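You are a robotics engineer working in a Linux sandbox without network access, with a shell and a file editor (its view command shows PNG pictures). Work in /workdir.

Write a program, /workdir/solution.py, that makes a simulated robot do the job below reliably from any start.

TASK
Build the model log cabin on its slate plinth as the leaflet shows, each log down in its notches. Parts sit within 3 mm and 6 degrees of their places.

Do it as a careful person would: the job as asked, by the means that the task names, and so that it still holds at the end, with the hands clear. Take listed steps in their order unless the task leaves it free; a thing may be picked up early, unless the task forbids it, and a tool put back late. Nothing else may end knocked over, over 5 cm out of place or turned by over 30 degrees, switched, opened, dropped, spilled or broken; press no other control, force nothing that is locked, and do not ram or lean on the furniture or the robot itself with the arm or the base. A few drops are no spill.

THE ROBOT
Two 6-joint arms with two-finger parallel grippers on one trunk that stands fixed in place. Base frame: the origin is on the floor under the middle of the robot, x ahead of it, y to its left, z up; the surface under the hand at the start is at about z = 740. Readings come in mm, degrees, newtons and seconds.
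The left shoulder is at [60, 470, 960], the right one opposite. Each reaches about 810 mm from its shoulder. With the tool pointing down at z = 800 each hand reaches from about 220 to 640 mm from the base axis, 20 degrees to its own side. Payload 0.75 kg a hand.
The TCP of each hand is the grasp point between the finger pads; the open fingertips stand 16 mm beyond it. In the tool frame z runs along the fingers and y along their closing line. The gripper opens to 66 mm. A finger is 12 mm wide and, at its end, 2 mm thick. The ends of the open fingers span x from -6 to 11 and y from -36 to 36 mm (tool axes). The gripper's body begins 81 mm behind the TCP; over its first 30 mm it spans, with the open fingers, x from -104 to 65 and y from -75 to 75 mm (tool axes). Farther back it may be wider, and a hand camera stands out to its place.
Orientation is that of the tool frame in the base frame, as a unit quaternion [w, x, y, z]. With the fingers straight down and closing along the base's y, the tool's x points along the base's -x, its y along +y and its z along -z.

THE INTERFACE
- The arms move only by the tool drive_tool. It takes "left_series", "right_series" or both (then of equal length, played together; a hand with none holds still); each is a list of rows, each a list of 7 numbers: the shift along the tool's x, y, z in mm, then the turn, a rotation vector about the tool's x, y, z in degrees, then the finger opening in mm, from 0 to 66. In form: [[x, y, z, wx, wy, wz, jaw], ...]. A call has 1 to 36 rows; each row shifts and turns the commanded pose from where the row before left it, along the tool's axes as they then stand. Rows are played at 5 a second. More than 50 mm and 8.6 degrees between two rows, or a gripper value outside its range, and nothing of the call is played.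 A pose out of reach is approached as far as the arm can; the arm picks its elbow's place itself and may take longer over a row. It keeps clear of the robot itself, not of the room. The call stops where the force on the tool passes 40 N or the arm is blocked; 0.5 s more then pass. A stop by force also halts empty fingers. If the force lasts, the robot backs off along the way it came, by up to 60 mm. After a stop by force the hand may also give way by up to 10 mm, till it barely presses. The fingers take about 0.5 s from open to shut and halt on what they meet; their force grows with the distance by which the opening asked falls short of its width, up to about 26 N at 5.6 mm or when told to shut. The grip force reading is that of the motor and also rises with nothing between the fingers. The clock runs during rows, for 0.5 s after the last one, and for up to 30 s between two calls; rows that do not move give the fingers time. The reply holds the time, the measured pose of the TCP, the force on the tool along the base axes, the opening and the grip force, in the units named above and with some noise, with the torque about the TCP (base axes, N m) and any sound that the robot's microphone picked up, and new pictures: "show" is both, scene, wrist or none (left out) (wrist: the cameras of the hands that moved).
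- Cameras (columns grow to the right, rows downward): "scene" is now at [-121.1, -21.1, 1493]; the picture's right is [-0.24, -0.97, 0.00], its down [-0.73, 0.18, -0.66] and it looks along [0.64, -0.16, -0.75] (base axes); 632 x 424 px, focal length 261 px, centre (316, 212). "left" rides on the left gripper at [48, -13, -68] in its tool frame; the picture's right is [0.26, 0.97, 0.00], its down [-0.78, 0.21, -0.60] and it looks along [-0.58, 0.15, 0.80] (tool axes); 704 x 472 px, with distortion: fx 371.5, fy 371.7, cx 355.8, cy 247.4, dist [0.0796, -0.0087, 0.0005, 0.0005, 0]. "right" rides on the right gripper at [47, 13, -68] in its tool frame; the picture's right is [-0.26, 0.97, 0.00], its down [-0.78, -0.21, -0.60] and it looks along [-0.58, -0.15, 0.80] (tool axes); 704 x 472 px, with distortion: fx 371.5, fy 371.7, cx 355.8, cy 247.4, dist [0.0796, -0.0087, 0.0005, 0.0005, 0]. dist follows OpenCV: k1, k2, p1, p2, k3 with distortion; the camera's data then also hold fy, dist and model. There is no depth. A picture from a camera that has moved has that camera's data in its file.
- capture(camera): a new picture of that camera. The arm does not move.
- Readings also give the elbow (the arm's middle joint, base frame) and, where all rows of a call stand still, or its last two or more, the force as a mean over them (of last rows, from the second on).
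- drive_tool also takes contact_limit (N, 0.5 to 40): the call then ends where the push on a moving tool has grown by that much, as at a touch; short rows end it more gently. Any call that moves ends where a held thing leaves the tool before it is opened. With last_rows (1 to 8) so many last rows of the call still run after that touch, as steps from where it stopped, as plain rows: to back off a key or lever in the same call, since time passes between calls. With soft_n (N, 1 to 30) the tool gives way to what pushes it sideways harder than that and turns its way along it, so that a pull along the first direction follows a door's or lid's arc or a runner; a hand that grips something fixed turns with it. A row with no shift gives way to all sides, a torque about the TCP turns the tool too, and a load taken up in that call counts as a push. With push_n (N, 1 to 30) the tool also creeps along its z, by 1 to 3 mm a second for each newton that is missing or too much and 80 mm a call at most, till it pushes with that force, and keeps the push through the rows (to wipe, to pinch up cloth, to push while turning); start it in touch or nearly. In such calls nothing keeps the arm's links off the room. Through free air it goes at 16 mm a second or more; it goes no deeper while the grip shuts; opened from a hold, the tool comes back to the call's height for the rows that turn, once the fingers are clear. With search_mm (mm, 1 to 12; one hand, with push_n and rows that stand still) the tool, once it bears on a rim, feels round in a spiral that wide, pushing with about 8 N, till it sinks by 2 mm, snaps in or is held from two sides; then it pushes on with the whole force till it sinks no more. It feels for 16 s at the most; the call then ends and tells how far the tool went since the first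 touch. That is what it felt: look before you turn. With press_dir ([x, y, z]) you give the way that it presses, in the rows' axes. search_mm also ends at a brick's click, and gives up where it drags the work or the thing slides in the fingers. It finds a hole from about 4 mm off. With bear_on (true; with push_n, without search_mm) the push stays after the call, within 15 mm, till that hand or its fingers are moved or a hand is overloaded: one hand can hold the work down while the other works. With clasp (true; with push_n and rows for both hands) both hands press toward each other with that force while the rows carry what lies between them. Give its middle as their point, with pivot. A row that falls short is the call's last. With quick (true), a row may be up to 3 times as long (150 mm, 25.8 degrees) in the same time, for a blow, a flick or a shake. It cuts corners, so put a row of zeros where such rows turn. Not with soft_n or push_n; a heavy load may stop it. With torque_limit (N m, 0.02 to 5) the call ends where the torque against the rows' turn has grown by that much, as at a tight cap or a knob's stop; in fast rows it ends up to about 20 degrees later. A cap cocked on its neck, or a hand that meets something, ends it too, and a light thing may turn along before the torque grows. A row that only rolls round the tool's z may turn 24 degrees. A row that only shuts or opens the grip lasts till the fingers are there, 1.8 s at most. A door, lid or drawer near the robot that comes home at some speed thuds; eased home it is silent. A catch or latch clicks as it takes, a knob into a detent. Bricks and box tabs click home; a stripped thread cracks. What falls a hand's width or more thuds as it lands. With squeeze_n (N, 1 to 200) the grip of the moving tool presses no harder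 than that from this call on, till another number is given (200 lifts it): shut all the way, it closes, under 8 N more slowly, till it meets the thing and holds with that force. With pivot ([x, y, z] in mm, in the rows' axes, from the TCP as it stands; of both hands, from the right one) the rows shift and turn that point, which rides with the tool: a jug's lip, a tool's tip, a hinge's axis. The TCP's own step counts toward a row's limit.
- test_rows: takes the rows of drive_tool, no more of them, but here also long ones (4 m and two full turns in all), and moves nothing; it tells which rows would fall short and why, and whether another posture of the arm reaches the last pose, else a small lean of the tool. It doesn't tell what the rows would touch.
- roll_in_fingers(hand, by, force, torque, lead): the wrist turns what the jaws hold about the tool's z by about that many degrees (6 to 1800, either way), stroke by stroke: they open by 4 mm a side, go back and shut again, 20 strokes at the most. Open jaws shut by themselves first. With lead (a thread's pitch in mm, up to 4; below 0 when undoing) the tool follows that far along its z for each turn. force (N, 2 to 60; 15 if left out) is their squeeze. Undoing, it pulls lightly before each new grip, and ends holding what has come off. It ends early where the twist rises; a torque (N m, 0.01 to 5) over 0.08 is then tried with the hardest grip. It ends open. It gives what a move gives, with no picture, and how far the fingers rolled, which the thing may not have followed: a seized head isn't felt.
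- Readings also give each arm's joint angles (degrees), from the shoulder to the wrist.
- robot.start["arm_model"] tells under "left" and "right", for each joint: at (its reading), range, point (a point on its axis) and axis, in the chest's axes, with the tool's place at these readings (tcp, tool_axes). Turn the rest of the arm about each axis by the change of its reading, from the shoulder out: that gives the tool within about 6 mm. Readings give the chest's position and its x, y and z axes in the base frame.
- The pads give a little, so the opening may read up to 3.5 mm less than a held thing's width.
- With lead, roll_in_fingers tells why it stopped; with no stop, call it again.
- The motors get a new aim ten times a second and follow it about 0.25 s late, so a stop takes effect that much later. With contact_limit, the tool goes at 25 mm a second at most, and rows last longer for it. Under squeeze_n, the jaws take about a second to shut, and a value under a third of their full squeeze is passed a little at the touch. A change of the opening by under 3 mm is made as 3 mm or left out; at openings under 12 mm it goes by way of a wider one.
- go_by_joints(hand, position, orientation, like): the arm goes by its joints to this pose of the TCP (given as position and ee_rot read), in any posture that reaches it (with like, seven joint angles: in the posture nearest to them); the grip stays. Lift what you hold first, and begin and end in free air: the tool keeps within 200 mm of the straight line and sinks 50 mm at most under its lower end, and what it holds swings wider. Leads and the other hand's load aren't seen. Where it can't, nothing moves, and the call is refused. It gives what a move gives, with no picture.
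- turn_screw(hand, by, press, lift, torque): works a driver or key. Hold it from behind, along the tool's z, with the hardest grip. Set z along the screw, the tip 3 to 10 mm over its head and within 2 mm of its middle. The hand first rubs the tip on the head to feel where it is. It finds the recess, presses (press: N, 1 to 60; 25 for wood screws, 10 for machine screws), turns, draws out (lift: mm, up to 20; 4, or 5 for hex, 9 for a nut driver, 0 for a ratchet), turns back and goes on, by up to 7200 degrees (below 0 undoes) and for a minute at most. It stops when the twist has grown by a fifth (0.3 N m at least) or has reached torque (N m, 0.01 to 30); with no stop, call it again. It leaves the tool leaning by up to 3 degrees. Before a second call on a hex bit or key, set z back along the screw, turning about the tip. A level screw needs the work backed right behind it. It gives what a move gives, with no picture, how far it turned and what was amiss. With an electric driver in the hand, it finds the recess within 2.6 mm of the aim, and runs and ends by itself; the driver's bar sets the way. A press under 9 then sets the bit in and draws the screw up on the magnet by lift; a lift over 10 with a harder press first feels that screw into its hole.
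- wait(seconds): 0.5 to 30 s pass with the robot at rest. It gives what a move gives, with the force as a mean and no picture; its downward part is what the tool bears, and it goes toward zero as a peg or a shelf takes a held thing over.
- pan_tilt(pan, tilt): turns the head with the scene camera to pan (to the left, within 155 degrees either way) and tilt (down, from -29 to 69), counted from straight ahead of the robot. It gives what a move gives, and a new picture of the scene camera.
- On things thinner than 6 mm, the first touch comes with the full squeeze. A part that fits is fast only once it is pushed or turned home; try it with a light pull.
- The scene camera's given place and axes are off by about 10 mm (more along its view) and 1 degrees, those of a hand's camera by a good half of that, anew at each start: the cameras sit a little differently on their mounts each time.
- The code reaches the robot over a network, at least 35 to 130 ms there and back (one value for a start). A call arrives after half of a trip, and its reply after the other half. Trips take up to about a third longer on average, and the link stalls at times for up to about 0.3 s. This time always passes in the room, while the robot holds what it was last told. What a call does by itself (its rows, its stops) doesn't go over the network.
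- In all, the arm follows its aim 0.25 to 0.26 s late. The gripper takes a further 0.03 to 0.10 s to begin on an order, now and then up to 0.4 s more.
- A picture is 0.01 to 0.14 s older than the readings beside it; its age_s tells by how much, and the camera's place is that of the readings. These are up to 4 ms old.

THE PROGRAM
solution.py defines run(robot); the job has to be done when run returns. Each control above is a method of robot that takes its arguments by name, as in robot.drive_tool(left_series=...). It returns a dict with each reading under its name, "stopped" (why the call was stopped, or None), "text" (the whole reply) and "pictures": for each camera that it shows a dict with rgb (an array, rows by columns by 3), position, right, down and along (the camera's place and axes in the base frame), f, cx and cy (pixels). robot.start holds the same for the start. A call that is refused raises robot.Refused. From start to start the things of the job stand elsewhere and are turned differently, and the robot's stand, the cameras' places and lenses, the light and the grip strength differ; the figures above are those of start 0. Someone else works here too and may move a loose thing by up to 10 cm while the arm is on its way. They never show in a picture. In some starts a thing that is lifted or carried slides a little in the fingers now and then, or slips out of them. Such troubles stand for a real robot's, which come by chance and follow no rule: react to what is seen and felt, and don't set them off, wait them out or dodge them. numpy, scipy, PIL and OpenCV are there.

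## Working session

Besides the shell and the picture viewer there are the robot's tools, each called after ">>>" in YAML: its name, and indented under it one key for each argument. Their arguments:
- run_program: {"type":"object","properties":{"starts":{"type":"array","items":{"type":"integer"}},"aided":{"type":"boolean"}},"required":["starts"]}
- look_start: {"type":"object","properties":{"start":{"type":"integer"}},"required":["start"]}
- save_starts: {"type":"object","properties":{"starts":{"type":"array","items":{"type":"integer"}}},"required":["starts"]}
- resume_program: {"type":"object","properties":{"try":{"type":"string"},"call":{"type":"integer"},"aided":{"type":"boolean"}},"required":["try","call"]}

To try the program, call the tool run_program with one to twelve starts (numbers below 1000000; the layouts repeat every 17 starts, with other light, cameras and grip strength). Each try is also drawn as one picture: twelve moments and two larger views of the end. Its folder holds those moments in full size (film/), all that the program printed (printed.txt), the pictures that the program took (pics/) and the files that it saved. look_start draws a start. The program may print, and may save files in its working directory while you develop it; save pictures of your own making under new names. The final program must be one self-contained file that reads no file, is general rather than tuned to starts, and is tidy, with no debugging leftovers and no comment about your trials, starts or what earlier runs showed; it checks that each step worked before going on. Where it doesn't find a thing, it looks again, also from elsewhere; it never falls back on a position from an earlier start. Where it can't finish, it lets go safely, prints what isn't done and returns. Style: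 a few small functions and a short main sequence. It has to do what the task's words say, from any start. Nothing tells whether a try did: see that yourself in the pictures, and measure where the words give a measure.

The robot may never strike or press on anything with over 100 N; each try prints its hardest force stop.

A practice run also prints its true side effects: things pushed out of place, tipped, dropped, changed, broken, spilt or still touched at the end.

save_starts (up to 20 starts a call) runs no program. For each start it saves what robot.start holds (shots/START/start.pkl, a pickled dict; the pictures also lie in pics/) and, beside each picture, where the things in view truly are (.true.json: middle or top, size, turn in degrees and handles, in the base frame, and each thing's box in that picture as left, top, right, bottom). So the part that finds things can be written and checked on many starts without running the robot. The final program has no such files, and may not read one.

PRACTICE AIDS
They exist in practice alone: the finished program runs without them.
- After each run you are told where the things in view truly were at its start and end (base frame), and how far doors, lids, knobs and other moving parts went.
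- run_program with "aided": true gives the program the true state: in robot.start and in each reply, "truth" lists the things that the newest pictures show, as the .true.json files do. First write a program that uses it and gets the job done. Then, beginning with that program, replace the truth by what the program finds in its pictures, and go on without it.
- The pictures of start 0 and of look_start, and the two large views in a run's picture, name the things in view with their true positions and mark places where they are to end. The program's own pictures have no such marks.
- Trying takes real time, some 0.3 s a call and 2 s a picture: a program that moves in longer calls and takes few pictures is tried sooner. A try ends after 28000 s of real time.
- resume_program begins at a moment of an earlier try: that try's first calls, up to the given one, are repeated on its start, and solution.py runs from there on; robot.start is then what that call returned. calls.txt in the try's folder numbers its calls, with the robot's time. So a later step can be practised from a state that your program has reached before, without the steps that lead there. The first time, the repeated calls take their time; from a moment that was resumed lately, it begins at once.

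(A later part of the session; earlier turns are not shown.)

```bash
cd /workdir && ls src dev && wc -l src/*.py
```

```text
dev:
X_left.pkl
X_right.pkl
ba.py
ba0.pkl
ba1.pkl
base0.py
c13.pkl
core.py
dv.py
exp2.py
exp3.py
fake.py
ikfit.py
jt.py
lag_left.npy
lag_right.npy
m0.png
m1.png
m2.png
off.py
shapes0.py
shapes1.py
surv.py
t1.py
t10.py
t11.py
t12.py
t13.py
t14.py
t15.py
t16.py
t17.py
t18.py
t19.py
t2.py
t20.py
t21.py
t22.py
t23.py
t24.py
t3.py
t4.py
t5.py
t6.py
t7.py
t8.py
t9.py
tr.py
v.png
v1.png
vw.py

src:
a_geometry.py
b_parts.py
build.py
c_arm.py
d_pictures.py
e_bench.py
ed.py
f_finding.py
g_planning.py
h_skills.py
i_main.py
x_arm0.py
x_exp4.py
x_exp5.py
x_exp6.py
x_exp7.py
x_fix16.py
x_rec.py
   59 src/a_geometry.py
  210 src/b_parts.py
   15 src/build.py
  186 src/c_arm.py
  304 src/d_pictures.py
  115 src/e_bench.py
    5 src/ed.py
  195 src/f_finding.py
   94 src/g_planning.py
  187 src/h_skills.py
  123 src/i_main.py
   64 src/x_arm0.py
   34 src/x_exp4.py
   17 src/x_exp5.py
    9 src/x_exp6.py
   21 src/x_exp7.py
    9 src/x_fix16.py
   38 src/x_rec.py
 1685 total
```

```bash
cd /workdir/src && cat a_geometry.py b_parts.py
```

```text
"""Builds the model log cabin from the parts on the table, guided by the hand cameras. Units: mm and degrees."""
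import itertools
from collections import namedtuple
from contextlib import suppress
from functools import cache, cached_property

import cv2
import numpy as np
from numpy.linalg import inv, norm
from scipy.linalg import block_diag
from scipy.spatial import ConvexHull
from scipy.spatial.distance import cdist
from scipy.spatial.transform import Rotation

X, Y, Z = np.eye(3)


class Failed(Exception):
    """A step did not work."""


# ---------------------------------------------------------------- geometry

def unit(v):
    return v / np.maximum(norm(v, axis=-1, keepdims=True), 1e-9)


def rot(v):
    return Rotation.from_rotvec(np.radians(v).reshape(-1, 3)).as_matrix().reshape(np.shape(v) + (3,))


def pose(p=(0, 0, 0), R=np.eye(3)):
    T = np.zeros(np.broadcast_shapes(np.shape(p)[:-1], R.shape[:-2]) + (4, 4))
    T[..., :3, :3], T[..., :3, 3], T[..., 3, 3] = R, p, 1
    return T


def turn(v):
    return pose(R=rot(v))


def apply(T, p):
    return np.asarray(p) @ np.swapaxes(T[..., :3, :3], -1, -2) + (T[..., None, :3, 3] if np.ndim(p) > 1 else T[..., :3, 3])


def nudge(T, d):
    """T shifted by d[:3] and turned by d[3:6] about its own origin."""
    return pose(T[..., :3, 3] + d[..., :3], rot(d[..., 3:6]) @ T[..., :3, :3])


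def offset(A, B):
    """The nudge that takes B to A."""
    R = A[..., :3, :3] @ np.swapaxes(B[..., :3, :3], -1, -2)
    return np.concatenate([A[..., :3, 3] - B[..., :3, 3], Rotation.from_matrix(R).as_rotvec(degrees=True)], -1)


def meet(eye, rays, height):
    """Where rays from the eye come down to a height."""
    return eye + rays * ((height - eye[2]) / np.minimum(rays[..., 2], -1e-3))[..., None]


# ---------------------------------------------------------------- the kit

TABLE = 740.
FLOORS = TABLE + np.array([0, 9.3, 16.2])  # the table, the trays and the slate
WOOD, LOG, SLATE, WHITE, PAPER, GREY, PALE, RED, GREEN, GOLD, BLUE, BLACK, MASK = range(13)
# For each paint: log(red / green), log(green / blue), the spread of these, and its usual brightness.
PAINT = np.array([[.22, .32, .07, 150], [.48, .33, .09, 130], [-.05, .03, .05, 105], [.02, .03, .05, 200],
                  [.02, .01, .05, 210], [-.02, -.04, .05, 100], [-.02, -.02, .05, 130], [.72, .17, .13, 90],
                  [-.3, .25, .1, 85], [.2, 1., .3, 140], [-.4, -.55, .25, 80], [.02, .03, .15, 35],
                  [.02, .03, .15, 35]], np.float32)
PAD = np.array([3.3, 0, 9.])  # where a part sits between the fingers, in the tool frame


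class Shape:
    """A union of painted convex pieces, each given by its corners."""

    def __init__(self, pieces):
        self.pieces = [(paint, ConvexHull(corners)) for paint, corners in pieces]
        self.paints = np.array([paint for paint, _ in pieces])
        self.corners = np.vstack([corners for _, corners in pieces])
        self.low, self.high = self.corners.min(0), self.corners.max(0)
        self.size = norm(self.high - self.low)
        self.faces = [h.equations[np.unique(h.equations.round(3) + 0., axis=0, return_index=True)[1]]
                      for _, h in self.pieces]
        self.starts = np.cumsum([0] + [len(f) for f in self.faces[:-1]])
        self.planes = np.vstack(self.faces).astype(np.float32)

    def distances(self, p):
        """How far the points lie outside each piece."""
        return np.maximum.reduceat(p @ self.planes[:, :3].T + self.planes[:, 3], self.starts, 1)

    def paint_at(self, p):
        d = self.distances(p)
        return np.where(d.min(1) < 1e-3, self.paints[d.argmin(1)], -1)

    @cached_property
    def edges(self):
        """Points along the edges that can show, and the edges' directions there."""
        points, ways = [], []
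        for (_, hull), faces in zip(self.pieces, self.faces):
            on = np.abs(hull.points @ faces[:, :3].T + faces[:, 3]) < 1e-3
            for i, j in zip(*np.nonzero(np.triu(on.T.astype(int) @ on, 1) > 1)):
                a, b = max(itertools.combinations(hull.points[on[:, i] & on[:, j]], 2), key=lambda e: norm(e[0] - e[1]))
                n = int(min(norm(b - a) / 2 + .4, 12 + norm(b - a) / 8))
                points += [a + (b - a) * (s + .5) / n for s in range(n)]
                ways += [unit(b - a)] * n
        points, ways = np.array(points), np.array(ways)
        side = .2 * unit(np.cross(ways, [.31, .57, .76]))
        ring = np.array([self.paint_at(points + np.cos(t) * side + np.sin(t) * np.cross(ways, side))
                         for t in np.arange(24) * np.pi / 12])
        air = (ring < 0).sum(0)
        shows = (air > 0) & ((air != 12) | (np.where(ring < 0, 99, ring).min(0) != ring.max(0)))
        return points[shows], ways[shows]

    @cached_property
    def skin(self):
        """Points spread over the surface in random order, with their normals and paints."""
        rng = np.random.default_rng(0)
        corners = np.vstack([h.points[h.simplices] for _, h in self.pieces])
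        normals = np.vstack([h.equations[:, :3] for _, h in self.pieces])
        paints = np.concatenate([[paint] * len(h.simplices) for paint, h in self.pieces])
        area = norm(np.cross(corners[:, 1] - corners[:, 0], corners[:, 2] - corners[:, 0]), axis=1)
        share = area / np.sqrt(np.bincount(paints, area)[paints]) * (paints != MASK)
        k = rng.choice(len(area), 4000, p=share / share.sum())
        points = np.einsum('nk,nkc->nc', rng.dirichlet([.7] * 3, len(k)), corners[k])
        bare = np.flatnonzero(self.paint_at(points + .3 * normals[k]) < 0)[:600]
        return points[bare], normals[k[bare]], paints[k[bare]]

    def cast(self, T, rays):
        """Depth, paint and normal of the first surface on each ray; T is the pose in the camera's frame."""
        normals = (self.planes[:, :3] @ T[:3, :3].T).astype(np.float32)
        slope = rays.astype(np.float32) @ normals.T + np.float32(1e-12)
        t = (normals @ T[:3, 3] - self.planes[:, 3]).astype(np.float32) / slope
        front = np.where(slope < 0, t, -np.inf)
        enter = np.maximum.reduceat(front, self.starts, 1)
        leave = np.minimum.reduceat(np.where(slope < 0, np.inf, t), self.starts, 1)
        enter[(enter > leave) | (enter < 0)] = np.inf
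        depth = enter.min(1)
        return depth, self.paints[enter.argmin(1)], normals[(front == depth[:, None]).argmax(1)]


class Kind(Shape):
    """A sort of thing: how many there are, the paint it is spotted by, the ways it can rest and the turns that leave it
    looking the same, how it can be gripped, and how deep it goes into its seat."""

    def __init__(self, name, count, paint, pieces, rests=(), alike=(), grips=(), entry=0):
        super().__init__(pieces)
        self.name, self.count, self.paint, self.grips, self.entry = name, count, paint, grips, entry
        self.rests, self.alike = rot([0 * Z, *rests]), turn([0 * Z, *alike])
        if grips:
            tools, self.widths, self.costs = map(np.array, zip(*grips))
            self.tools = self.alike[:, None] @ tools


def grips(points, width, leans, about=(0, 0, 0), cost=0.):
    """Tool pose in a part's frame, width and cost of grips from above that close along y, lean about that line and are
    then turned by about."""
    return [(pose(point, rot(about) @ rot(lean * Y) @ rot(spin * Z) @ rot(180 * Y)) @ pose(-PAD), width, cost)
            for point in points for lean in leans for spin in (0, 180)]


def box(x, y, z):
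    return np.array(list(itertools.product(*[v if np.ndim(v) else (-v, v) for v in (x, y, z)])), float)


def lathe(radii, heights):
    return np.array([(r * np.cos(t), r * np.sin(t), z) for r, z in np.broadcast(radii, heights)
                     for t in np.arange(12) * np.pi / 6])


def frame(paint, outer, inner, z, at=(0, 0, 0)):
    walls = box(outer[0], (inner[1], outer[1]), z), box((inner[0], outer[0]), inner[1], z)
    return [(paint, wall * [s, s, 1] + at) for wall in walls for s in (1, -1)]


def between_notches(half, notch):
    return (-half, -notch - 10.6), (10.6 - notch, notch - 10.6), (notch + 10.6, half)


def log(half, notch, at=(0, 0, 0)):
    ribs = [np.vstack([box(x, 8.85, [s * 5.]), box(x, 4.5, [s * 9.35])])
            for x in between_notches(half, notch) for s in (1, -1)]
    return [(LOG, piece + at) for piece in [np.vstack([box(half, 9.85, 4), box(half, 8.85, 5)]), *ribs]]


def log_kind(name, count, half, notch):
    holds = [grip for x in (0, notch - 21, 21 - notch) for roll in (0, 45, 90, 135) for lean in range(-30, 31, 15)
             for grip in grips([rot(roll * X) @ (x, 0, abs(lean) / 10)], 19.7, [lean], roll * X, 3 * (x != 0) + (lean / 25) ** 2)]
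    return Kind(name, count, LOG, log(half, notch), [45 * X, 90 * X, 135 * X], [180 * X, 180 * Y, 180 * Z], holds, 4.4)


def gable():
    feet = [box(x, 9.65, (0, 4.3)) for x in between_notches(62.5, 40.15)]
    side = np.vstack([box([10.8], 9.65, (4.3, 44.7)), box([62.5], 9.65, (4.3, 13.5))])
    return [(LOG, piece) for piece in [box(10.8, 9.65, (4.3, 28.9)), side, side * [-1, 1, 1], *feet]]


def roof():
    side = np.vstack([box(90.2, [0], (43.9, 47.9)), box(90.2, [70.2], [4.3]), box(90.2, [68.5], [0])])
    return [(GREY, side), (GREY, side * [1, -1, 1]), (RED, box((-90, 31.8), 5.7, (43.9, 62.8))),
            (PALE, box(11.5, 11.5, (38, 48.9)) + 52 * X), *frame(PALE, (16.1, 16.1), (11.5, 11.5), (38, 60.8), 52 * X)]


def flagpole():
    bands = (WHITE, 0, 92.1), (GOLD, 92.1, 103.7), (BLUE, 103.7, 116.3), (WHITE, 116.3, 124)
    ball = np.radians(range(-75, 76, 30))
    return [(paint, lathe(4.15, z)) for paint, *z in bands] + [(GOLD, lathe(4.9 * np.cos(ball), 126.9 + 4.9 * np.sin(ball)))]


def plinth():
    return [(SLATE, box(120, (-107.2, 82.6), (3.5, 16.2))), *log(80, 58, (0, 40.15, SILL)), *log(80, 58, (0, -40.15, SILL)),
            (WHITE, lathe(11.2, (16.2, 34.8)) + SOCKET), (BLACK, lathe(4.4, (34, 34.82)) + SOCKET),
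            *frame(WHITE, (21.5, 7.7), (17.5, 3.5), (16.2, 26.6), SLOT), (WHITE, box(21.4, (-80.6, -66.4), (16.2, 21.6)))]


def finger(side, gap=0):
    def section(z, back, strut):
        middle, half, face = 3.61 - .077 * (16 - z), 4.8 + .282 * (16 - z), .1 * (15 - z)
        return box((middle + strut * half, middle + strut * (half - 9.6)), (face, back), [z])
    struts = [(BLACK, np.vstack([section(z, back, s) for z, back in ((15.64, 2.1), (-29.85, 21.75), (-42, 26.2))]))
              for s in (1, -1)]
    knuckle = np.vstack([box((-x, x), (2, 28), [z]) for x, z in ((21, -36), (30, -46), (34, -55), (34, -66), (28, -82))])
    return [(paint, (piece + gap / 2 * Y) * [1, side, 1]) for paint, piece in [*struts, (MASK, knuckle)]]


# The plinth's frame lies on the table under the middle of the cabin; the door faces -y.
SILL, COURSE, SOCKET, SLOT = 16.65, 10., np.array([-97.1, -84.4, 0]), np.array([0, -58.7, 0])
PLINTH = Kind('plinth', 1, SLATE, plinth())
LEAFLET = Kind('leaflet', 1, PAPER, [(PAPER, np.vstack([box((0, 3), 210, [0]), box((148, 151), 210, [259])])),
                                     (MASK, np.vstack([box((3, 178), 210, [0]), box([151], 210, [259])]))])
LONG = log_kind('long log', 7, 80, 58)
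SHORT = log_kind('short log', 6, 62.5, 40.15)
GABLE = Kind('gable', 2, LOG, gable(), [90 * X], [180 * Z], entry=4.4,
             grips=grips([19 * Z], 19.3, range(-30, 31, 15)) + grips([14.5 * Z], 28.9, [0], 90 * X, cost=3)
             + grips([(32, 0, 17), (-32, 0, 17)], 19.3, range(0, 360, 30), cost=3))
ROOF = Kind('roof', 1, RED, roof(), entry=7, grips=grips([(2, 0, 56)], 11.4, range(-30, 31, 15)))
DOOR = Kind('door', 1, GREEN, [(GREEN, box(16.7, 2.86, (0, 57.5))), (WHITE, box(9.3, 2.9, (35, 51)))], [90 * X], [180 * Z],
            entry=10.4, grips=grips([48 * Z], 33.4, range(-60, 61, 10), 90 * Z) + grips([(0, 4.5, 40)], 33.4, [90], 90 * Z, 3)
            + grips([50 * Z], 5.7, range(-60, 61, 20)) + grips([10 * Z], 5.7, range(90, 271, 30), cost=2))
CHIMNEY = Kind('chimney', 1, RED, [(RED, box(10.9, 10.9, (0, 43.5))), (WHITE, box(13, 13, (43.5, 47)))], [87 * X],
               [a * Z for a in (90, 180, 270)], entry=12,
               grips=grips([44 * Z], 26, range(-90, 91, 15)) + grips([12 * Z], 21.8, range(60, 301, 30), cost=2))
FLAGPOLE = Kind('flagpole', 1, BLUE, flagpole(), [90 * X], [a * Z for a in range(20, 360, 20)], entry=18.6,
                grips=grips([70 * Z, 108 * Z], 8.2, range(0, 121, 15)))
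STANDS = {DOOR: Kind('door holder', 0, WOOD, frame(MASK, (22.8, 8.7), (19, 5), (0, 10.2))),
          FLAGPOLE: Kind('pole holder', 0, WOOD, frame(MASK, (14, 14), (5, 5), (0, 19.5)))}
KINDS = [PLINTH, LEAFLET, ROOF, CHIMNEY, DOOR, FLAGPOLE, GABLE, LONG, SHORT]
FINGERS = {side: Shape(finger(side)) for side in (1, -1)}
PALM = Shape([(BLACK, box(38, 75, (-112, -81))), (BLACK, box((-104, 65), 32, (-230, -81)))])


Step = namedtuple('Step', 'kind seat bearers')


def leaflet_steps():
    """The parts in the leaflet's order, each with its pose in the plinth's frame and the steps that it rests on."""
    steps, eaves = [], SILL + 6 * COURSE + .7
    for course in range(1, 7):
        z, below = SILL + course * COURSE, range(len(steps))[-2:]
        steps += [Step(SHORT, pose((58 * s, 0, z), rot(90 * Z)), below) if course % 2
                  else Step(LONG, pose((0, 40.15 * s, z)), below) for s in (1, -1)]
    return steps + [Step(DOOR, pose(SLOT + 16.2 * Z), ()),
                    *(Step(GABLE, pose((x, 0, eaves), rot(90 * Z)), (10, 11)) for x in (58, -58)),
                    Step(LONG, pose((eaves + 33.9) * Z), (13, 14)), Step(ROOF, pose((eaves + 7.4) * Z), (13, 14, 15)),
                    Step(CHIMNEY, pose((52, 0, eaves + 56.3)), (16,)), Step(FLAGPOLE, pose(SOCKET + 16.2 * Z), ())]


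STEPS = leaflet_steps()
```

```bash
cd /workdir/src && cat c_arm.py
```

```text
# ---------------------------------------------------------------- the arms

LOWEST, HIGHEST = np.array([-170, -60, 18, -165, 12, -168]), np.array([170, 76, 160, 165, 120, 168])
SAG = np.array([0, 1.1, .2, 0, 0, 0])  # how far a joint hangs behind its aim
SLACK = np.array([.6, 1.3, .7, .3, .3, .3])  # how far a joint's aim must turn back before the joint follows
BODY = np.array([(x, y, -99, 23) for x in (-20, 20) for y in range(-58, 59, 29)]
                + [(50, -8, -76, 24), (50, 8, -76, 24), (-50, 0, -112, 35), (-78, 0, -108, 35), (-70, 0, -140, 35),
                   (0, 0, -135, 48), (0, 0, -170, 48), (0, 0, -205, 45)])


def hand_balls(gap):
    """Balls (x, y, z, radius) in the tool frame that cover the hand."""
    balls = []
    for back in (1.2, 4, 8, 13, 20, 29, 40, 54, 70, 86):
        radius, half = min(1.05 + .215 * back, 14), max(8.5, 5.5 + .282 * back)
        balls += [(2.6 - .04 * back + x * (half - .8 * radius), y * (gap / 2 + radius), 16 - back, radius)
                  for x in (-1, 0, 1) for y in (-1, 1)]
    return np.vstack([balls, BODY])


def strain(q):
    """What a posture costs: more near full stretch or a straight wrist, infinite beyond the joints' ranges."""
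    cost = (np.maximum(55 - q[..., 2], 0) / 15) ** 2 + (np.maximum(30 - q[..., 4], 0) / 15) ** 2 + (q[..., 5] / 160) ** 6
    return np.where(((q > LOWEST) & (q < HIGHEST)).all(-1), cost, np.inf)


class Arm:
    """One arm. q holds the joint angles as read and aim as commanded; error is what the pictures have taught about
    the arm's base, the zeros of its joints and the camera's mount."""

    def __init__(self, robot, name):
        self.robot, self.name = robot, name
        model = robot.start['arm_model'][name]
        points = np.vstack([np.array(model['point'])[[1, 3, 5]], model['tcp']])
        self.shoulder = points[0] + robot.start['chest position']
        self.lengths = norm(np.diff(points, axis=0), axis=1)
        self.error, self.load, self.hold = np.zeros(18), None, None
        self.jaw, self.way = 66., np.zeros(6)
        self.read(robot.start)
        self.aim = self.q
        self.mount = inv(self.pose) @ camera_pose(robot.start['pictures'][name])
        self.colours, self.balance = [], None
        self.home = self.ik(pose((340, .68 * self.shoulder[1], 980), rot(180 * Y)))

    def elbow_and_wrist(self, q):
        a = np.radians(q)[..., None]
        out = np.cos(a[..., 0, :]) * X + np.sin(a[..., 0, :]) * Y
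        upper, fore = (np.sin(t) * out + np.cos(t) * Z for t in (a[..., 1, :], a[..., 1, :] + a[..., 2, :]))
        elbow = self.shoulder + self.lengths[0] * upper
        return elbow, elbow + self.lengths[1] * fore

    def fk(self, q):
        wrist = Rotation.from_euler('XYX', q[..., 3:], degrees=True).as_matrix()
        R = rot(q[..., :1] * Z) @ rot((q[..., 1:2] + q[..., 2:3] - 90) * Y) @ wrist @ rot(90 * Y)
        return pose(self.elbow_and_wrist(q)[1] + self.lengths[2] * R[..., 2], R)

    def ik(self, T):
        upper, fore, hand = self.lengths
        w = T[..., :3, 3] - hand * T[..., :3, 2] - self.shoulder
        bend = np.arccos(np.clip(((w ** 2).sum(-1) - upper ** 2 - fore ** 2) / (2 * upper * fore), -1, 1))
        lean = np.arctan2(norm(w[..., :2], axis=-1), w[..., 2]) - np.arctan2(fore * np.sin(bend), upper + fore * np.cos(bend))
        q = np.degrees(np.stack([np.arctan2(w[..., 1], w[..., 0]), lean, bend], -1))
        R = rot((90 - q[..., 1:2] - q[..., 2:]) * Y) @ rot(-q[..., :1] * Z) @ T[..., :3, :3] @ rot(-90 * Y)
        wrist = [np.arctan2(R[..., 1, 0], -R[..., 2, 0]), np.arccos(np.clip(R[..., 0, 0], -1, 1)),
                 np.arctan2(R[..., 0, 1], R[..., 0, 2])]
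        return np.concatenate([q, np.degrees(np.stack(wrist, -1))], -1)

    def base(self, error):
        return nudge(pose(self.shoulder), error) @ pose(-self.shoulder)

    def camera(self, q, error):
        return self.base(error) @ self.fk(q + error[..., 6:12]) @ nudge(np.eye(4), error[..., 12:]) @ self.mount

    def tool(self, q):
        """Where the tool truly is at these readings."""
        return self.base(self.error) @ self.fk(q + self.error[6:12])

    def solve(self, T):
        """The readings at which the tool truly is at T."""
        return self.ik(inv(self.base(self.error)) @ T) - self.error[6:12]

    @property
    def eye(self):
        return nudge(np.eye(4), self.error[12:]) @ self.mount

    @property
    def pose(self):
        return self.tool(self.q)

    @property
    def at_home(self):
        return norm(self.q - self.home) < 6

    def balls(self, q, gap, loaded=False):
        """Centres, for each posture, and radii of balls that cover the hand, the forearm and maybe the load."""
        hand = hand_balls(gap)
        if loaded and self.load:
            hand = np.vstack([hand, np.c_[apply(self.hold, self.load.kind.skin[0][:150]), np.full(150, 2)]])
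        forearm = np.linspace(*self.elbow_and_wrist(q), 7, axis=-2)[..., 1:-1, :]
        return np.concatenate([apply(self.tool(q), hand[:, :3]), forearm], -2), np.r_[hand[:, 3], [40] * 5]

    def read(self, reply):
        facing = Rotation.from_quat(np.roll(reply[self.name + '_ee_rot'], -1)).as_matrix()
        self.q = self.ik(pose(reply[self.name + '_position'], facing))
        self.gap = reply[self.name + '_finger_gap']
        if self.load:
            self.load.T = self.pose @ self.hold

    def ramp(self, postures, stride=45):
        """Steps, each short enough for one row, from the first of these postures through the others."""
        path = []
        for a, b in itertools.pairwise(postures):
            T = self.fk(np.linspace(a, b, 11))
            shift, swing = 10 * norm(offset(T[1:], T[:-1]).reshape(-1, 2, 3), axis=2).max(0)
            path += list(np.linspace(a, b, 2 + int(max(shift, 5.5 * swing, 4 * np.abs(b - a).max()) / stride))[1:])

    def rows(self, path):
        T = self.fk(np.array([self.aim, *path]))
        steps = offset(inv(T[:-1]) @ T[1:], np.eye(4)).round(5)
        return {self.name + '_series': np.c_[steps, np.full(len(path), self.jaw)].tolist()}

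    def play(self, aims, stride=45):
        """Drives through these aims, and checks that nothing stopped the arm and that the load is still held."""
        path = self.ramp([self.aim, *aims], stride)
        for first in range(0, len(path), 36):
            leg, before = path[first:first + 36], self.q
            reply = self.robot.drive_tool(**self.rows(leg))
            self.read(reply)
            moved = self.q - before if len(leg) < 5 else leg[-1] - leg[-4]
            self.way = np.where(np.abs(moved) > .1, np.sign(moved), self.way)
            self.aim = self.q - SAG if reply['stopped'] else leg[-1]
            if reply['stopped']: P('STOPPED', reply['text']) ##
            if self.load and self.gap < self.load.kind.widths[self.grip] / 3:
                self.load = None
                raise Failed(f'the {self.name} hand lost its part')
            if reply['stopped']:
                raise Failed(f'the {self.name} arm stopped: {reply["stopped"]}')

    def move(self, postures):
        """Goes through these postures, allowing for sag and friction."""
        path = self.ramp([self.q, *postures], 40)
        aims = path - SAG + SLACK / 2 * np.tanh(5 * np.diff([self.q, *path], axis=0))
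        self.play([*aims, aims[-1]])

    def set_jaw(self, gap):
        self.jaw = float(np.clip(gap, 0, 66))
        self.play([self.aim] * 2)

    def resync(self):
        """Makes sure that the robot's aim is the one reckoned here, which a stop leaves in doubt."""
        T = self.fk(self.aim)
        self.read(self.robot.go_by_joints(hand=self.name, position=T[:3, 3].tolist(),
                                          orientation=np.roll(Rotation.from_matrix(T[:3, :3]).as_quat(), 1).tolist()))

    def allows(self, postures):
        """Whether the robot would go through these postures without meeting itself."""
        path = self.ramp([self.aim, *postures])
        return not any('fall short' in key for key in self.robot.test_rows(**self.rows(path[::-len(path) // 30][::-1])))

    def to_go(self, goal, way, point):
        """How far a point of the tool has yet to go along the way, and the nudge that would bring it into line."""
        off = offset(goal @ pose(point), self.pose @ pose(point))
        return off[:3] @ way, off - np.r_[(off[:3] @ way) * way, 0, 0, 0]

    def take_up_slack(self, way):
        """Turns the aims of the big joints till each one that a move along the way needs has begun to follow."""
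        onward = (self.solve(pose(way) @ self.pose) - self.q) * [1, 1, 1, 0, 0, 0]
        for share in (.9, *[.3] * 7):
            behind = (np.abs(onward) > .05) & (np.sign(onward) != self.way)
            if behind.any():
                self.play([self.aim + share * SLACK * np.sign(onward) * behind])
                P('    slack', behind[:3], self.aim - self.q, self.pose[:3, 3]) ##

    def creep(self, step, off, point):
        """One short step that also makes up for a part of the nudge off. Friction holds the big joints back, so
        small errors are left to the wrist."""
        aim = self.tool(self.aim) @ pose(point)
        lever, axis = aim[:3, 3] - self.elbow_and_wrist(self.aim)[1], aim[:3, 2]
        spin = (off[3:] @ axis) * axis
        tilt = unit(off[3:] - spin) * max(norm(off[3:] - spin) - .6, 0)
        lean = .7 * np.degrees(np.cross(lever, off[:3])) / (lever @ lever)
        mend = .75 * off if norm(off[:3]) > 2.2 else .45 * np.r_[off[:3], spin + tilt + lean]
        self.play([self.solve(nudge(pose(step) @ aim, mend) @ pose(-point))], 8)
```

```bash
cd /workdir/src && cat h_skills.py i_main.py
```

```text
# ---------------------------------------------------------------- handling the parts

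SLIDING = np.array([1, 0, 1, 0, 1, 0])  # the ways in which a part can shift and turn between the fingers


def steer(arm, goal, way, stride, within=np.inf, point=PAD, press=9):
    """Creeps along the way, in steps that shrink to the stride, till a point of the tool is at the goal and that nearly
    in line, or till the aim has run press mm ahead. Returns how far the tool stays short."""
    (ahead, off), owed = arm.to_go(goal, way, point), 0
    for _ in range(20):
        if owed > press or ahead < .25 * stride + .3 and norm(off[:3]) < within:
            break
        step, before = np.clip(ahead, 0, max(stride, .35 * ahead)), ahead
        arm.creep(step * way, off, point)
        ahead, off = arm.to_go(goal, way, point)
        owed, within = max(owed + step + ahead - before, 0), within + .2 * (step < 1)
        P('    creep %.1f -> %.1f owed %.1f' % (step, ahead, owed), off) ##
    return ahead


def withdraw(arm, way, distance, slowly=10):
    """Moves away in a straight line, slowly for the first mm."""
    start = arm.pose
    arm.take_up_slack(way)
    steer(arm, pose(slowly * way) @ start, way, 4)
    if steer(arm, pose(distance * way) @ start, way, distance / 2, press=20) > 20:
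        raise Failed(f'the {arm.name} hand does not come free')


def sink(arm, target):
    """Lowers the load to the target with a light touch. Where it catches on the rim, it feels round in a spiral till it
    goes in, and then keeps to that line."""
    entry, point, goal = arm.load.kind.entry, arm.hold[:3, 3], target @ inv(arm.hold)
    ahead, owed, caught, aside, inside = arm.to_go(goal, -Z, point)[0], 0, 0, 0 * X, False
    while ahead > -1.5 and caught < 25 and (owed < 3.5 or ahead > entry / 2):
        if owed > 3.5:
            caught += 1
            aside = aside if inside else rot(200 * caught ** .5 * Z) @ X * caught ** .5 * (.9 if entry < 8 else .5)
        step, before = np.clip(4.5 - owed, .15, 1.5), ahead
        arm.creep(-step * Z, arm.to_go(pose(aside) @ goal, -Z, point)[1], point)
        ahead, off = arm.to_go(goal, -Z, point)
        owed = max(owed + step + ahead - before, 0)
        if ahead < entry - 4 and not inside:
            aside, inside = -off[:3] * (entry > 8), True
        P('    sink %.1f -> %.1f owed %.1f caught %d' % (step, ahead, owed, caught), off, aside[:2], Rec.last[arm.name + '_wrist_force']) ##
    P('  SUNK %.1f caught %d' % (ahead, caught), off) ##


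def slid(hold, slide):
    return nudge(pose(PAD), slide * SLIDING) @ pose(-PAD) @ hold


def grasp(arm, part, grip, tool, T):
    """Goes in along the fingers to the part, which is at T, shuts them, and checks that they hold it."""
    goal, width = T @ tool, part.kind.widths[grip]
    arm.take_up_slack(goal[:3, 2])
    steer(arm, back(goal, 20), goal[:3, 2], 8, 1.5)
    if steer(arm, goal, goal[:3, 2], 3, press=5) < 4:
        arm.set_jaw(0)
    P('  gap', arm.gap, width) ##
    if not -4.5 < arm.gap - width < 3:
        let_go(arm, max(arm.gap, width + 8), 60)
        raise Failed(f'the fingers missed the {part.kind.name}')
    usual, holds = inv(part.kind.tools[0, grip]), inv(arm.pose) @ T @ part.kind.alike
    hold = holds[apart(part.kind, holds, usual).argmin()]
    arm.load, arm.grip, arm.hold = part, grip, slid(usual, offset(hold @ inv(usual) @ pose(PAD), pose(PAD)))


def let_go(arm, jaw, distance):
    arm.load = None
    arm.set_jaw(jaw)
    withdraw(arm, -arm.pose[:3, 2], distance)


def check_hold(bench, view):
    """Sees how the part sits in the fingers now."""
    arm, part, fits = view.arm, view.load, [(.25, view.arm.hold)]
    while len(fits) < 5 or len(fits) < 20 and max(share for share, _ in fits) < .45:
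        elsewhere = len(fits) > 1
        part.T = view.tool @ slid(arm.hold, RANDOM.normal(0, [6, 0, 3, 0, 10, 0]) * elsewhere)
        share = fit([view], bench.things, {part: doubt([5, .3, 2, 1, 4, .7], view.tool[:3, :3])}, [(10, 6), (4, 2), (1.2,)], [part])[part]
        fits.append((share - .05 * elsewhere, inv(view.tool) @ part.T))
    before = arm.hold ##
    arm.hold = max(fits, key=lambda f: f[0])[1]
    part.T = view.tool @ arm.hold
    P('  hold %.2f %.2f' % (fits[1][0], max(f[0] for f in fits)), offset(arm.hold, before), 'vs nominal', offset(arm.hold, inv(part.kind.tools[0, arm.grip])), 'call', Rec.n) ##


def pick(bench, parts, seat):
    """Picks one of these parts up; returns the arm that holds it."""
    for _ in range(4):
        part, arm, grip, arm.jaw, tool = plan_pick(bench, parts, seat)
        bench.travel(arm, arm.solve(back(part.T @ tool, 60)))
        before = part.T
        share = try_sides(part, [bench.snap(arm)], bench.things, 8)
        P('  seen %.2f' % share, offset(part.T, before), 'call', Rec.n) ##
        if share < SEEN - .1:
            break
        if apart(part.kind, part.T @ part.kind.alike, before).min() < 6:
            grasp(arm, part, grip, tool, part.T)
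            withdraw(arm, Z, 50, part.kind.entry + 4)
            check_hold(bench, bench.snap(arm))
            return arm
        bench.travel(arm, arm.home)
    raise Failed(f'the {part.kind.name} is not where it was')


def hand_over(bench, giver, worth):
    """Passes the part to the other hand; returns that arm."""
    taker, part = bench.other(giver), giver.load
    posture, grip, tool = plan_pass(bench, giver, worth)
    bench.travel(giver, posture)
    check_hold(bench, bench.snap(giver))
    taker.jaw = part.kind.widths[grip] + 20
    bench.travel(taker, taker.solve(back(part.T @ tool, 90)))
    taker.move([taker.solve(back(part.T @ tool, 55))])
    seen = Thing(part.kind, part.T)
    share = fit([bench.snap(taker)], [seen], {seen: doubt([5, 5, 5, 2, 2, 2])}, [(16, 10), (6, 4), (2, 1.2)])[seen]
    P('  taker sees %.2f' % share, offset(seen.T, part.T), 'call', Rec.n) ##
    if share < .25:
        raise Failed(f'the {taker.name} hand does not see the {part.kind.name} in the other')
    grasp(taker, part, grip, tool, seen.T)
    let_go(giver, giver.gap + 20, 80)
    bench.travel(giver, giver.home)
    check_hold(bench, bench.snap(taker))
    return taker


def sighted(bench, view):
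    """The shift that takes the cabin from where it is reckoned to where this view shows it."""
    reckoned, cabin = view.T, [bench.plinth, *bench.built.values()]
    shares = fit([view], bench.things, {view: doubt([1.5, 1.5, 1, .3, .3, .4, .2])}, [(6, 4), (3, 2), (1.2,)], cabin)
    P('  cabin', np.array([shares[t] for t in cabin]), view.error) ##
    if max(shares.values()) < .25 and view.load.kind is not ROOF:
        raise Failed('the cabin is not where it was')
    return reckoned @ inv(view.T)


def rise(kind, T, seat):
    """How far the highest corner stands above its place."""
    return (apply(T, kind.corners) - apply(seat, kind.corners))[:, 2].max()


def place(bench, arm, seat):
    """Sets the held part into its seat, and lets go once it is seen to be down."""
    def aim():
        view = bench.snap(arm)
        check_hold(bench, view)
        target = sighted(bench, view) @ seat
        P('  target', offset(target, seat), 'part', offset(part.T, target), 'rise %.1f' % rise(kind, part.T, target)) ##
        return target
    part, kind = arm.load, arm.load.kind
    jaw, things = kind.widths[arm.grip] + 8, [t for t in bench.things if t is not part]
    twin = kind.alike[access(bench, arm, seat @ kind.alike @ inv(arm.hold), jaw, things).argmin()]
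    seat = seat @ twin
    bench.travel(arm, arm.solve(raised(seat, kind.entry + 32) @ inv(arm.hold)))
    target = aim()
    for _ in range(4):
        arm.take_up_slack(-Z)
        steer(arm, raised(target, kind.entry + 8) @ inv(arm.hold), -Z, 3, 1.2, arm.hold[:3, 3])
        sink(arm, aim())
        target = aim()
        if rise(kind, part.T, target) < .6 * kind.entry:
            let_go(arm, jaw, 45)
            part.T = part.T @ inv(twin)
            return
        withdraw(arm, Z, 16, 6)
    raise Failed(f'the {kind.name} does not go in')


def put_down(bench, arm):
    """Lays the held part on a free spot of the table."""
    kind, n = arm.load.kind, 3000
    R = rot(RANDOM.uniform(0, 360, (n, 1)) * Z) @ RANDOM.choice(kind.rests, n) @ RANDOM.choice(kind.alike, n)[:, :3, :3]
    spots = RANDOM.uniform((270, -400, FLOORS[2]), (520, 400, FLOORS[2]), (n, 3)) + bench.plinth.T[1, 3] * Y
    tools = pose(spots - (R[:, 2] @ kind.corners.T).min(1)[:, None] * Z, R) @ inv(arm.hold)
    cost = strain(arm.solve(np.array([tools, raised(tools, 40)]))).max(0) + 6 * (1 + tools[:, 2, 2])
    k = np.argsort(cost)[:400]
    gaps = bench.gaps(arm, arm.solve(tools[k]), arm.gap + 16, True)
    tool = tools[k[np.argmin(cost[k] + crowding(gaps).sum(1) + np.maximum(30 - gaps, 0).sum(1) / 3)]]
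    bench.travel(arm, arm.solve(raised(tool, 40)))
    arm.take_up_slack(-Z)
    steer(arm, tool, -Z, 8)
    steer(arm, raised(tool, -20), -Z, 3, press=5)
    let_go(arm, arm.gap + 16, 45)


# ---------------------------------------------------------------- the job

def get_ready(bench):
    """Brings both arms home and finds how their cameras sit and tint."""
    for arm in bench.arms[::-1]:
        arm.jaw = 30.
        arm.move([arm.home])
        arm.resync()
        fit_mount(bench.snap(arm))


def inspect(bench, step):
    """Looks at a built part, and at its fellow in the course, from three sides; strikes off what is out of place."""
    steps = [s for s in bench.built if STEPS[s].kind is STEPS[step].kind and STEPS[s].bearers == STEPS[step].bearers]
    middle, size = np.mean([bench.built[s].middle for s in steps], 0), STEPS[step].kind.size
    views = [view for bearing in ((-150, -90, -30) if STEPS[step].kind is DOOR else (-150, -30, 90))
             for view in bench.look(middle, 130 + .6 * size, bench.plinth.T[:3, :3] @ side(bearing, 35))]
    unknowns = ({bench.built[s]: doubt(3 * FREE) for s in steps} | {bench.built[s]: doubt(LEVEL) for s in STEPS[step].bearers}
                | {view: doubt([1, 1, 1, .3, .3, .3, .2]) for view in views})
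    shares = fit(views, bench.things, unknowns, [(6, 4), (3, 2), (1.2,)], [bench.plinth, *(t for t in bench.things if t in unknowns)])
    for s in steps:
        part, ideal = bench.built[s], Thing(STEPS[s].kind, bench.seat(s))
        P('INSPECT', s, part.kind.name, '%.2f %.2f' % (shares[part], shares[bench.plinth]), offset(inv(bench.plinth.T) @ part.T, STEPS[s].seat), 'off %.1f rise %.1f' % (norm(part.middle - ideal.middle), rise(part.kind, part.T, ideal.T)), 'call', Rec.n) ##
        if LENIENT and shares[part] > .4 and s > 11: continue ##
        if (shares[part] < SEEN - .1 or norm(part.middle - ideal.middle) > 3 or rise(part.kind, part.T, ideal.T) > 2.7
                or part.T[2, 2] < np.cos(np.radians(5))):
            del bench.built[s]
    return shares[bench.plinth] > SEEN - .1


def build(bench, step):
    """Fetches the step's part, unless a hand holds it already, and sets it in its place on the parts that bear it."""
    kind, seat = STEPS[step].kind, bench.seat(step)
    P('STEP', step, kind.name, 'call', Rec.n, 'time', Rec.time, 'cpu %.0f' % time.process_time(), time.strftime('%X')) ##
    drift = [offset(bench.built[s].T @ inv(bench.seat(s)) @ seat, seat) for s in STEPS[step].bearers]
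    seat = nudge(seat, np.mean(drift or [0 * FREE], 0) * (FREE if kind is CHIMNEY else LEVEL / 2))
    arm = next((arm for arm in bench.arms if arm.load), None) or pick(bench, clear_site(bench, kind), seat)
    part = arm.load
    direct, onward = prospects(bench, part, seat)
    while direct[arm][arm.grip] > onward[arm][arm.grip]:
        taker = bench.other(arm)
        arm = hand_over(bench, arm, np.minimum(direct[taker], onward[taker]))
    place(bench, arm, seat)
    bench.built[step] = part
    count = len(bench.built)
    inspect(bench, step)
    if len(bench.built) < count:
        raise Failed(f'a {kind.name} is out of place')
    for arm in bench.arms:
        if not arm.at_home:
            bench.travel(arm, arm.home)


def clear_site(bench, kind):
    """Takes away what has strayed onto the cabin; returns the parts of this kind to choose from."""
    strays = sorted((t for t in bench.loose if norm((t.middle - bench.plinth.T[:3, 3])[:2]) < 90), key=lambda t: t.middle[2])
    while strays and [t.kind for t in strays] != [kind]:
        put_down(bench, pick(bench, strays[-1:], strays.pop().T))
    parts = strays or [t for t in bench.loose if t.kind is kind]
    if not parts:
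        raise Failed(f'no {kind.name} is to be seen')
    return parts


def stand_back(bench):
    """Brings both arms home from wherever they stopped, the empty hands first."""
    for arm in sorted(bench.arms, key=lambda arm: bool(arm.load)):
        with suppress(Failed, bench.robot.Refused):
            arm.set_jaw(0 if arm.load else arm.gap + 8)
        if not arm.at_home and bench.leeway(arm, arm.q) < 14:
            with suppress(Failed, bench.robot.Refused):
                withdraw(arm, Z if arm.load else -arm.pose[:3, 2], 45)
        with suppress(Failed, bench.robot.Refused):
            arm.resync()
        with suppress(Failed, bench.robot.Refused):
            bench.travel(arm, arm.home)


def review(bench):
    """Inspects every part that nothing rests on; finds the plinth anew if it has been moved."""
    for step in sorted(bench.built, reverse=True):
        if step in bench.built and not any(step in STEPS[s].bearers for s in bench.built):
            inspect(bench, step)


def recover(bench, patient):
    """Gets back to a known state. A part that is still held stays in the hand, if patient."""
    stand_back(bench)
    loaded = [arm for arm in bench.arms if arm.load]
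    if not (loaded and patient):
        for arm in loaded:
            put_down(bench, arm)
        review(bench)
        survey(bench)


def assemble(bench):
    troubles = []
    while len(troubles) < TROUBLES:
        try:
            if troubles:
                recover(bench, troubles.count(troubles[-1]) % 3 > 0)
            while len(bench.built) < len(STEPS):
                checkpoint(bench) ##
                build(bench, min(set(range(len(STEPS))) - set(bench.built)))
            break
        except (Failed, bench.robot.Refused) as trouble:
            P('TROUBLE', trouble, 'call', Rec.n) ##
            troubles.append(len(bench.built))
    stand_back(bench)


TROUBLES, LENIENT = 4, True ##


def run(robot):
    robot = Rec(robot) ##
    bench = Bench(robot)
    get_ready(bench)
    survey(bench, take_bearings(bench))
    assemble(bench)
```

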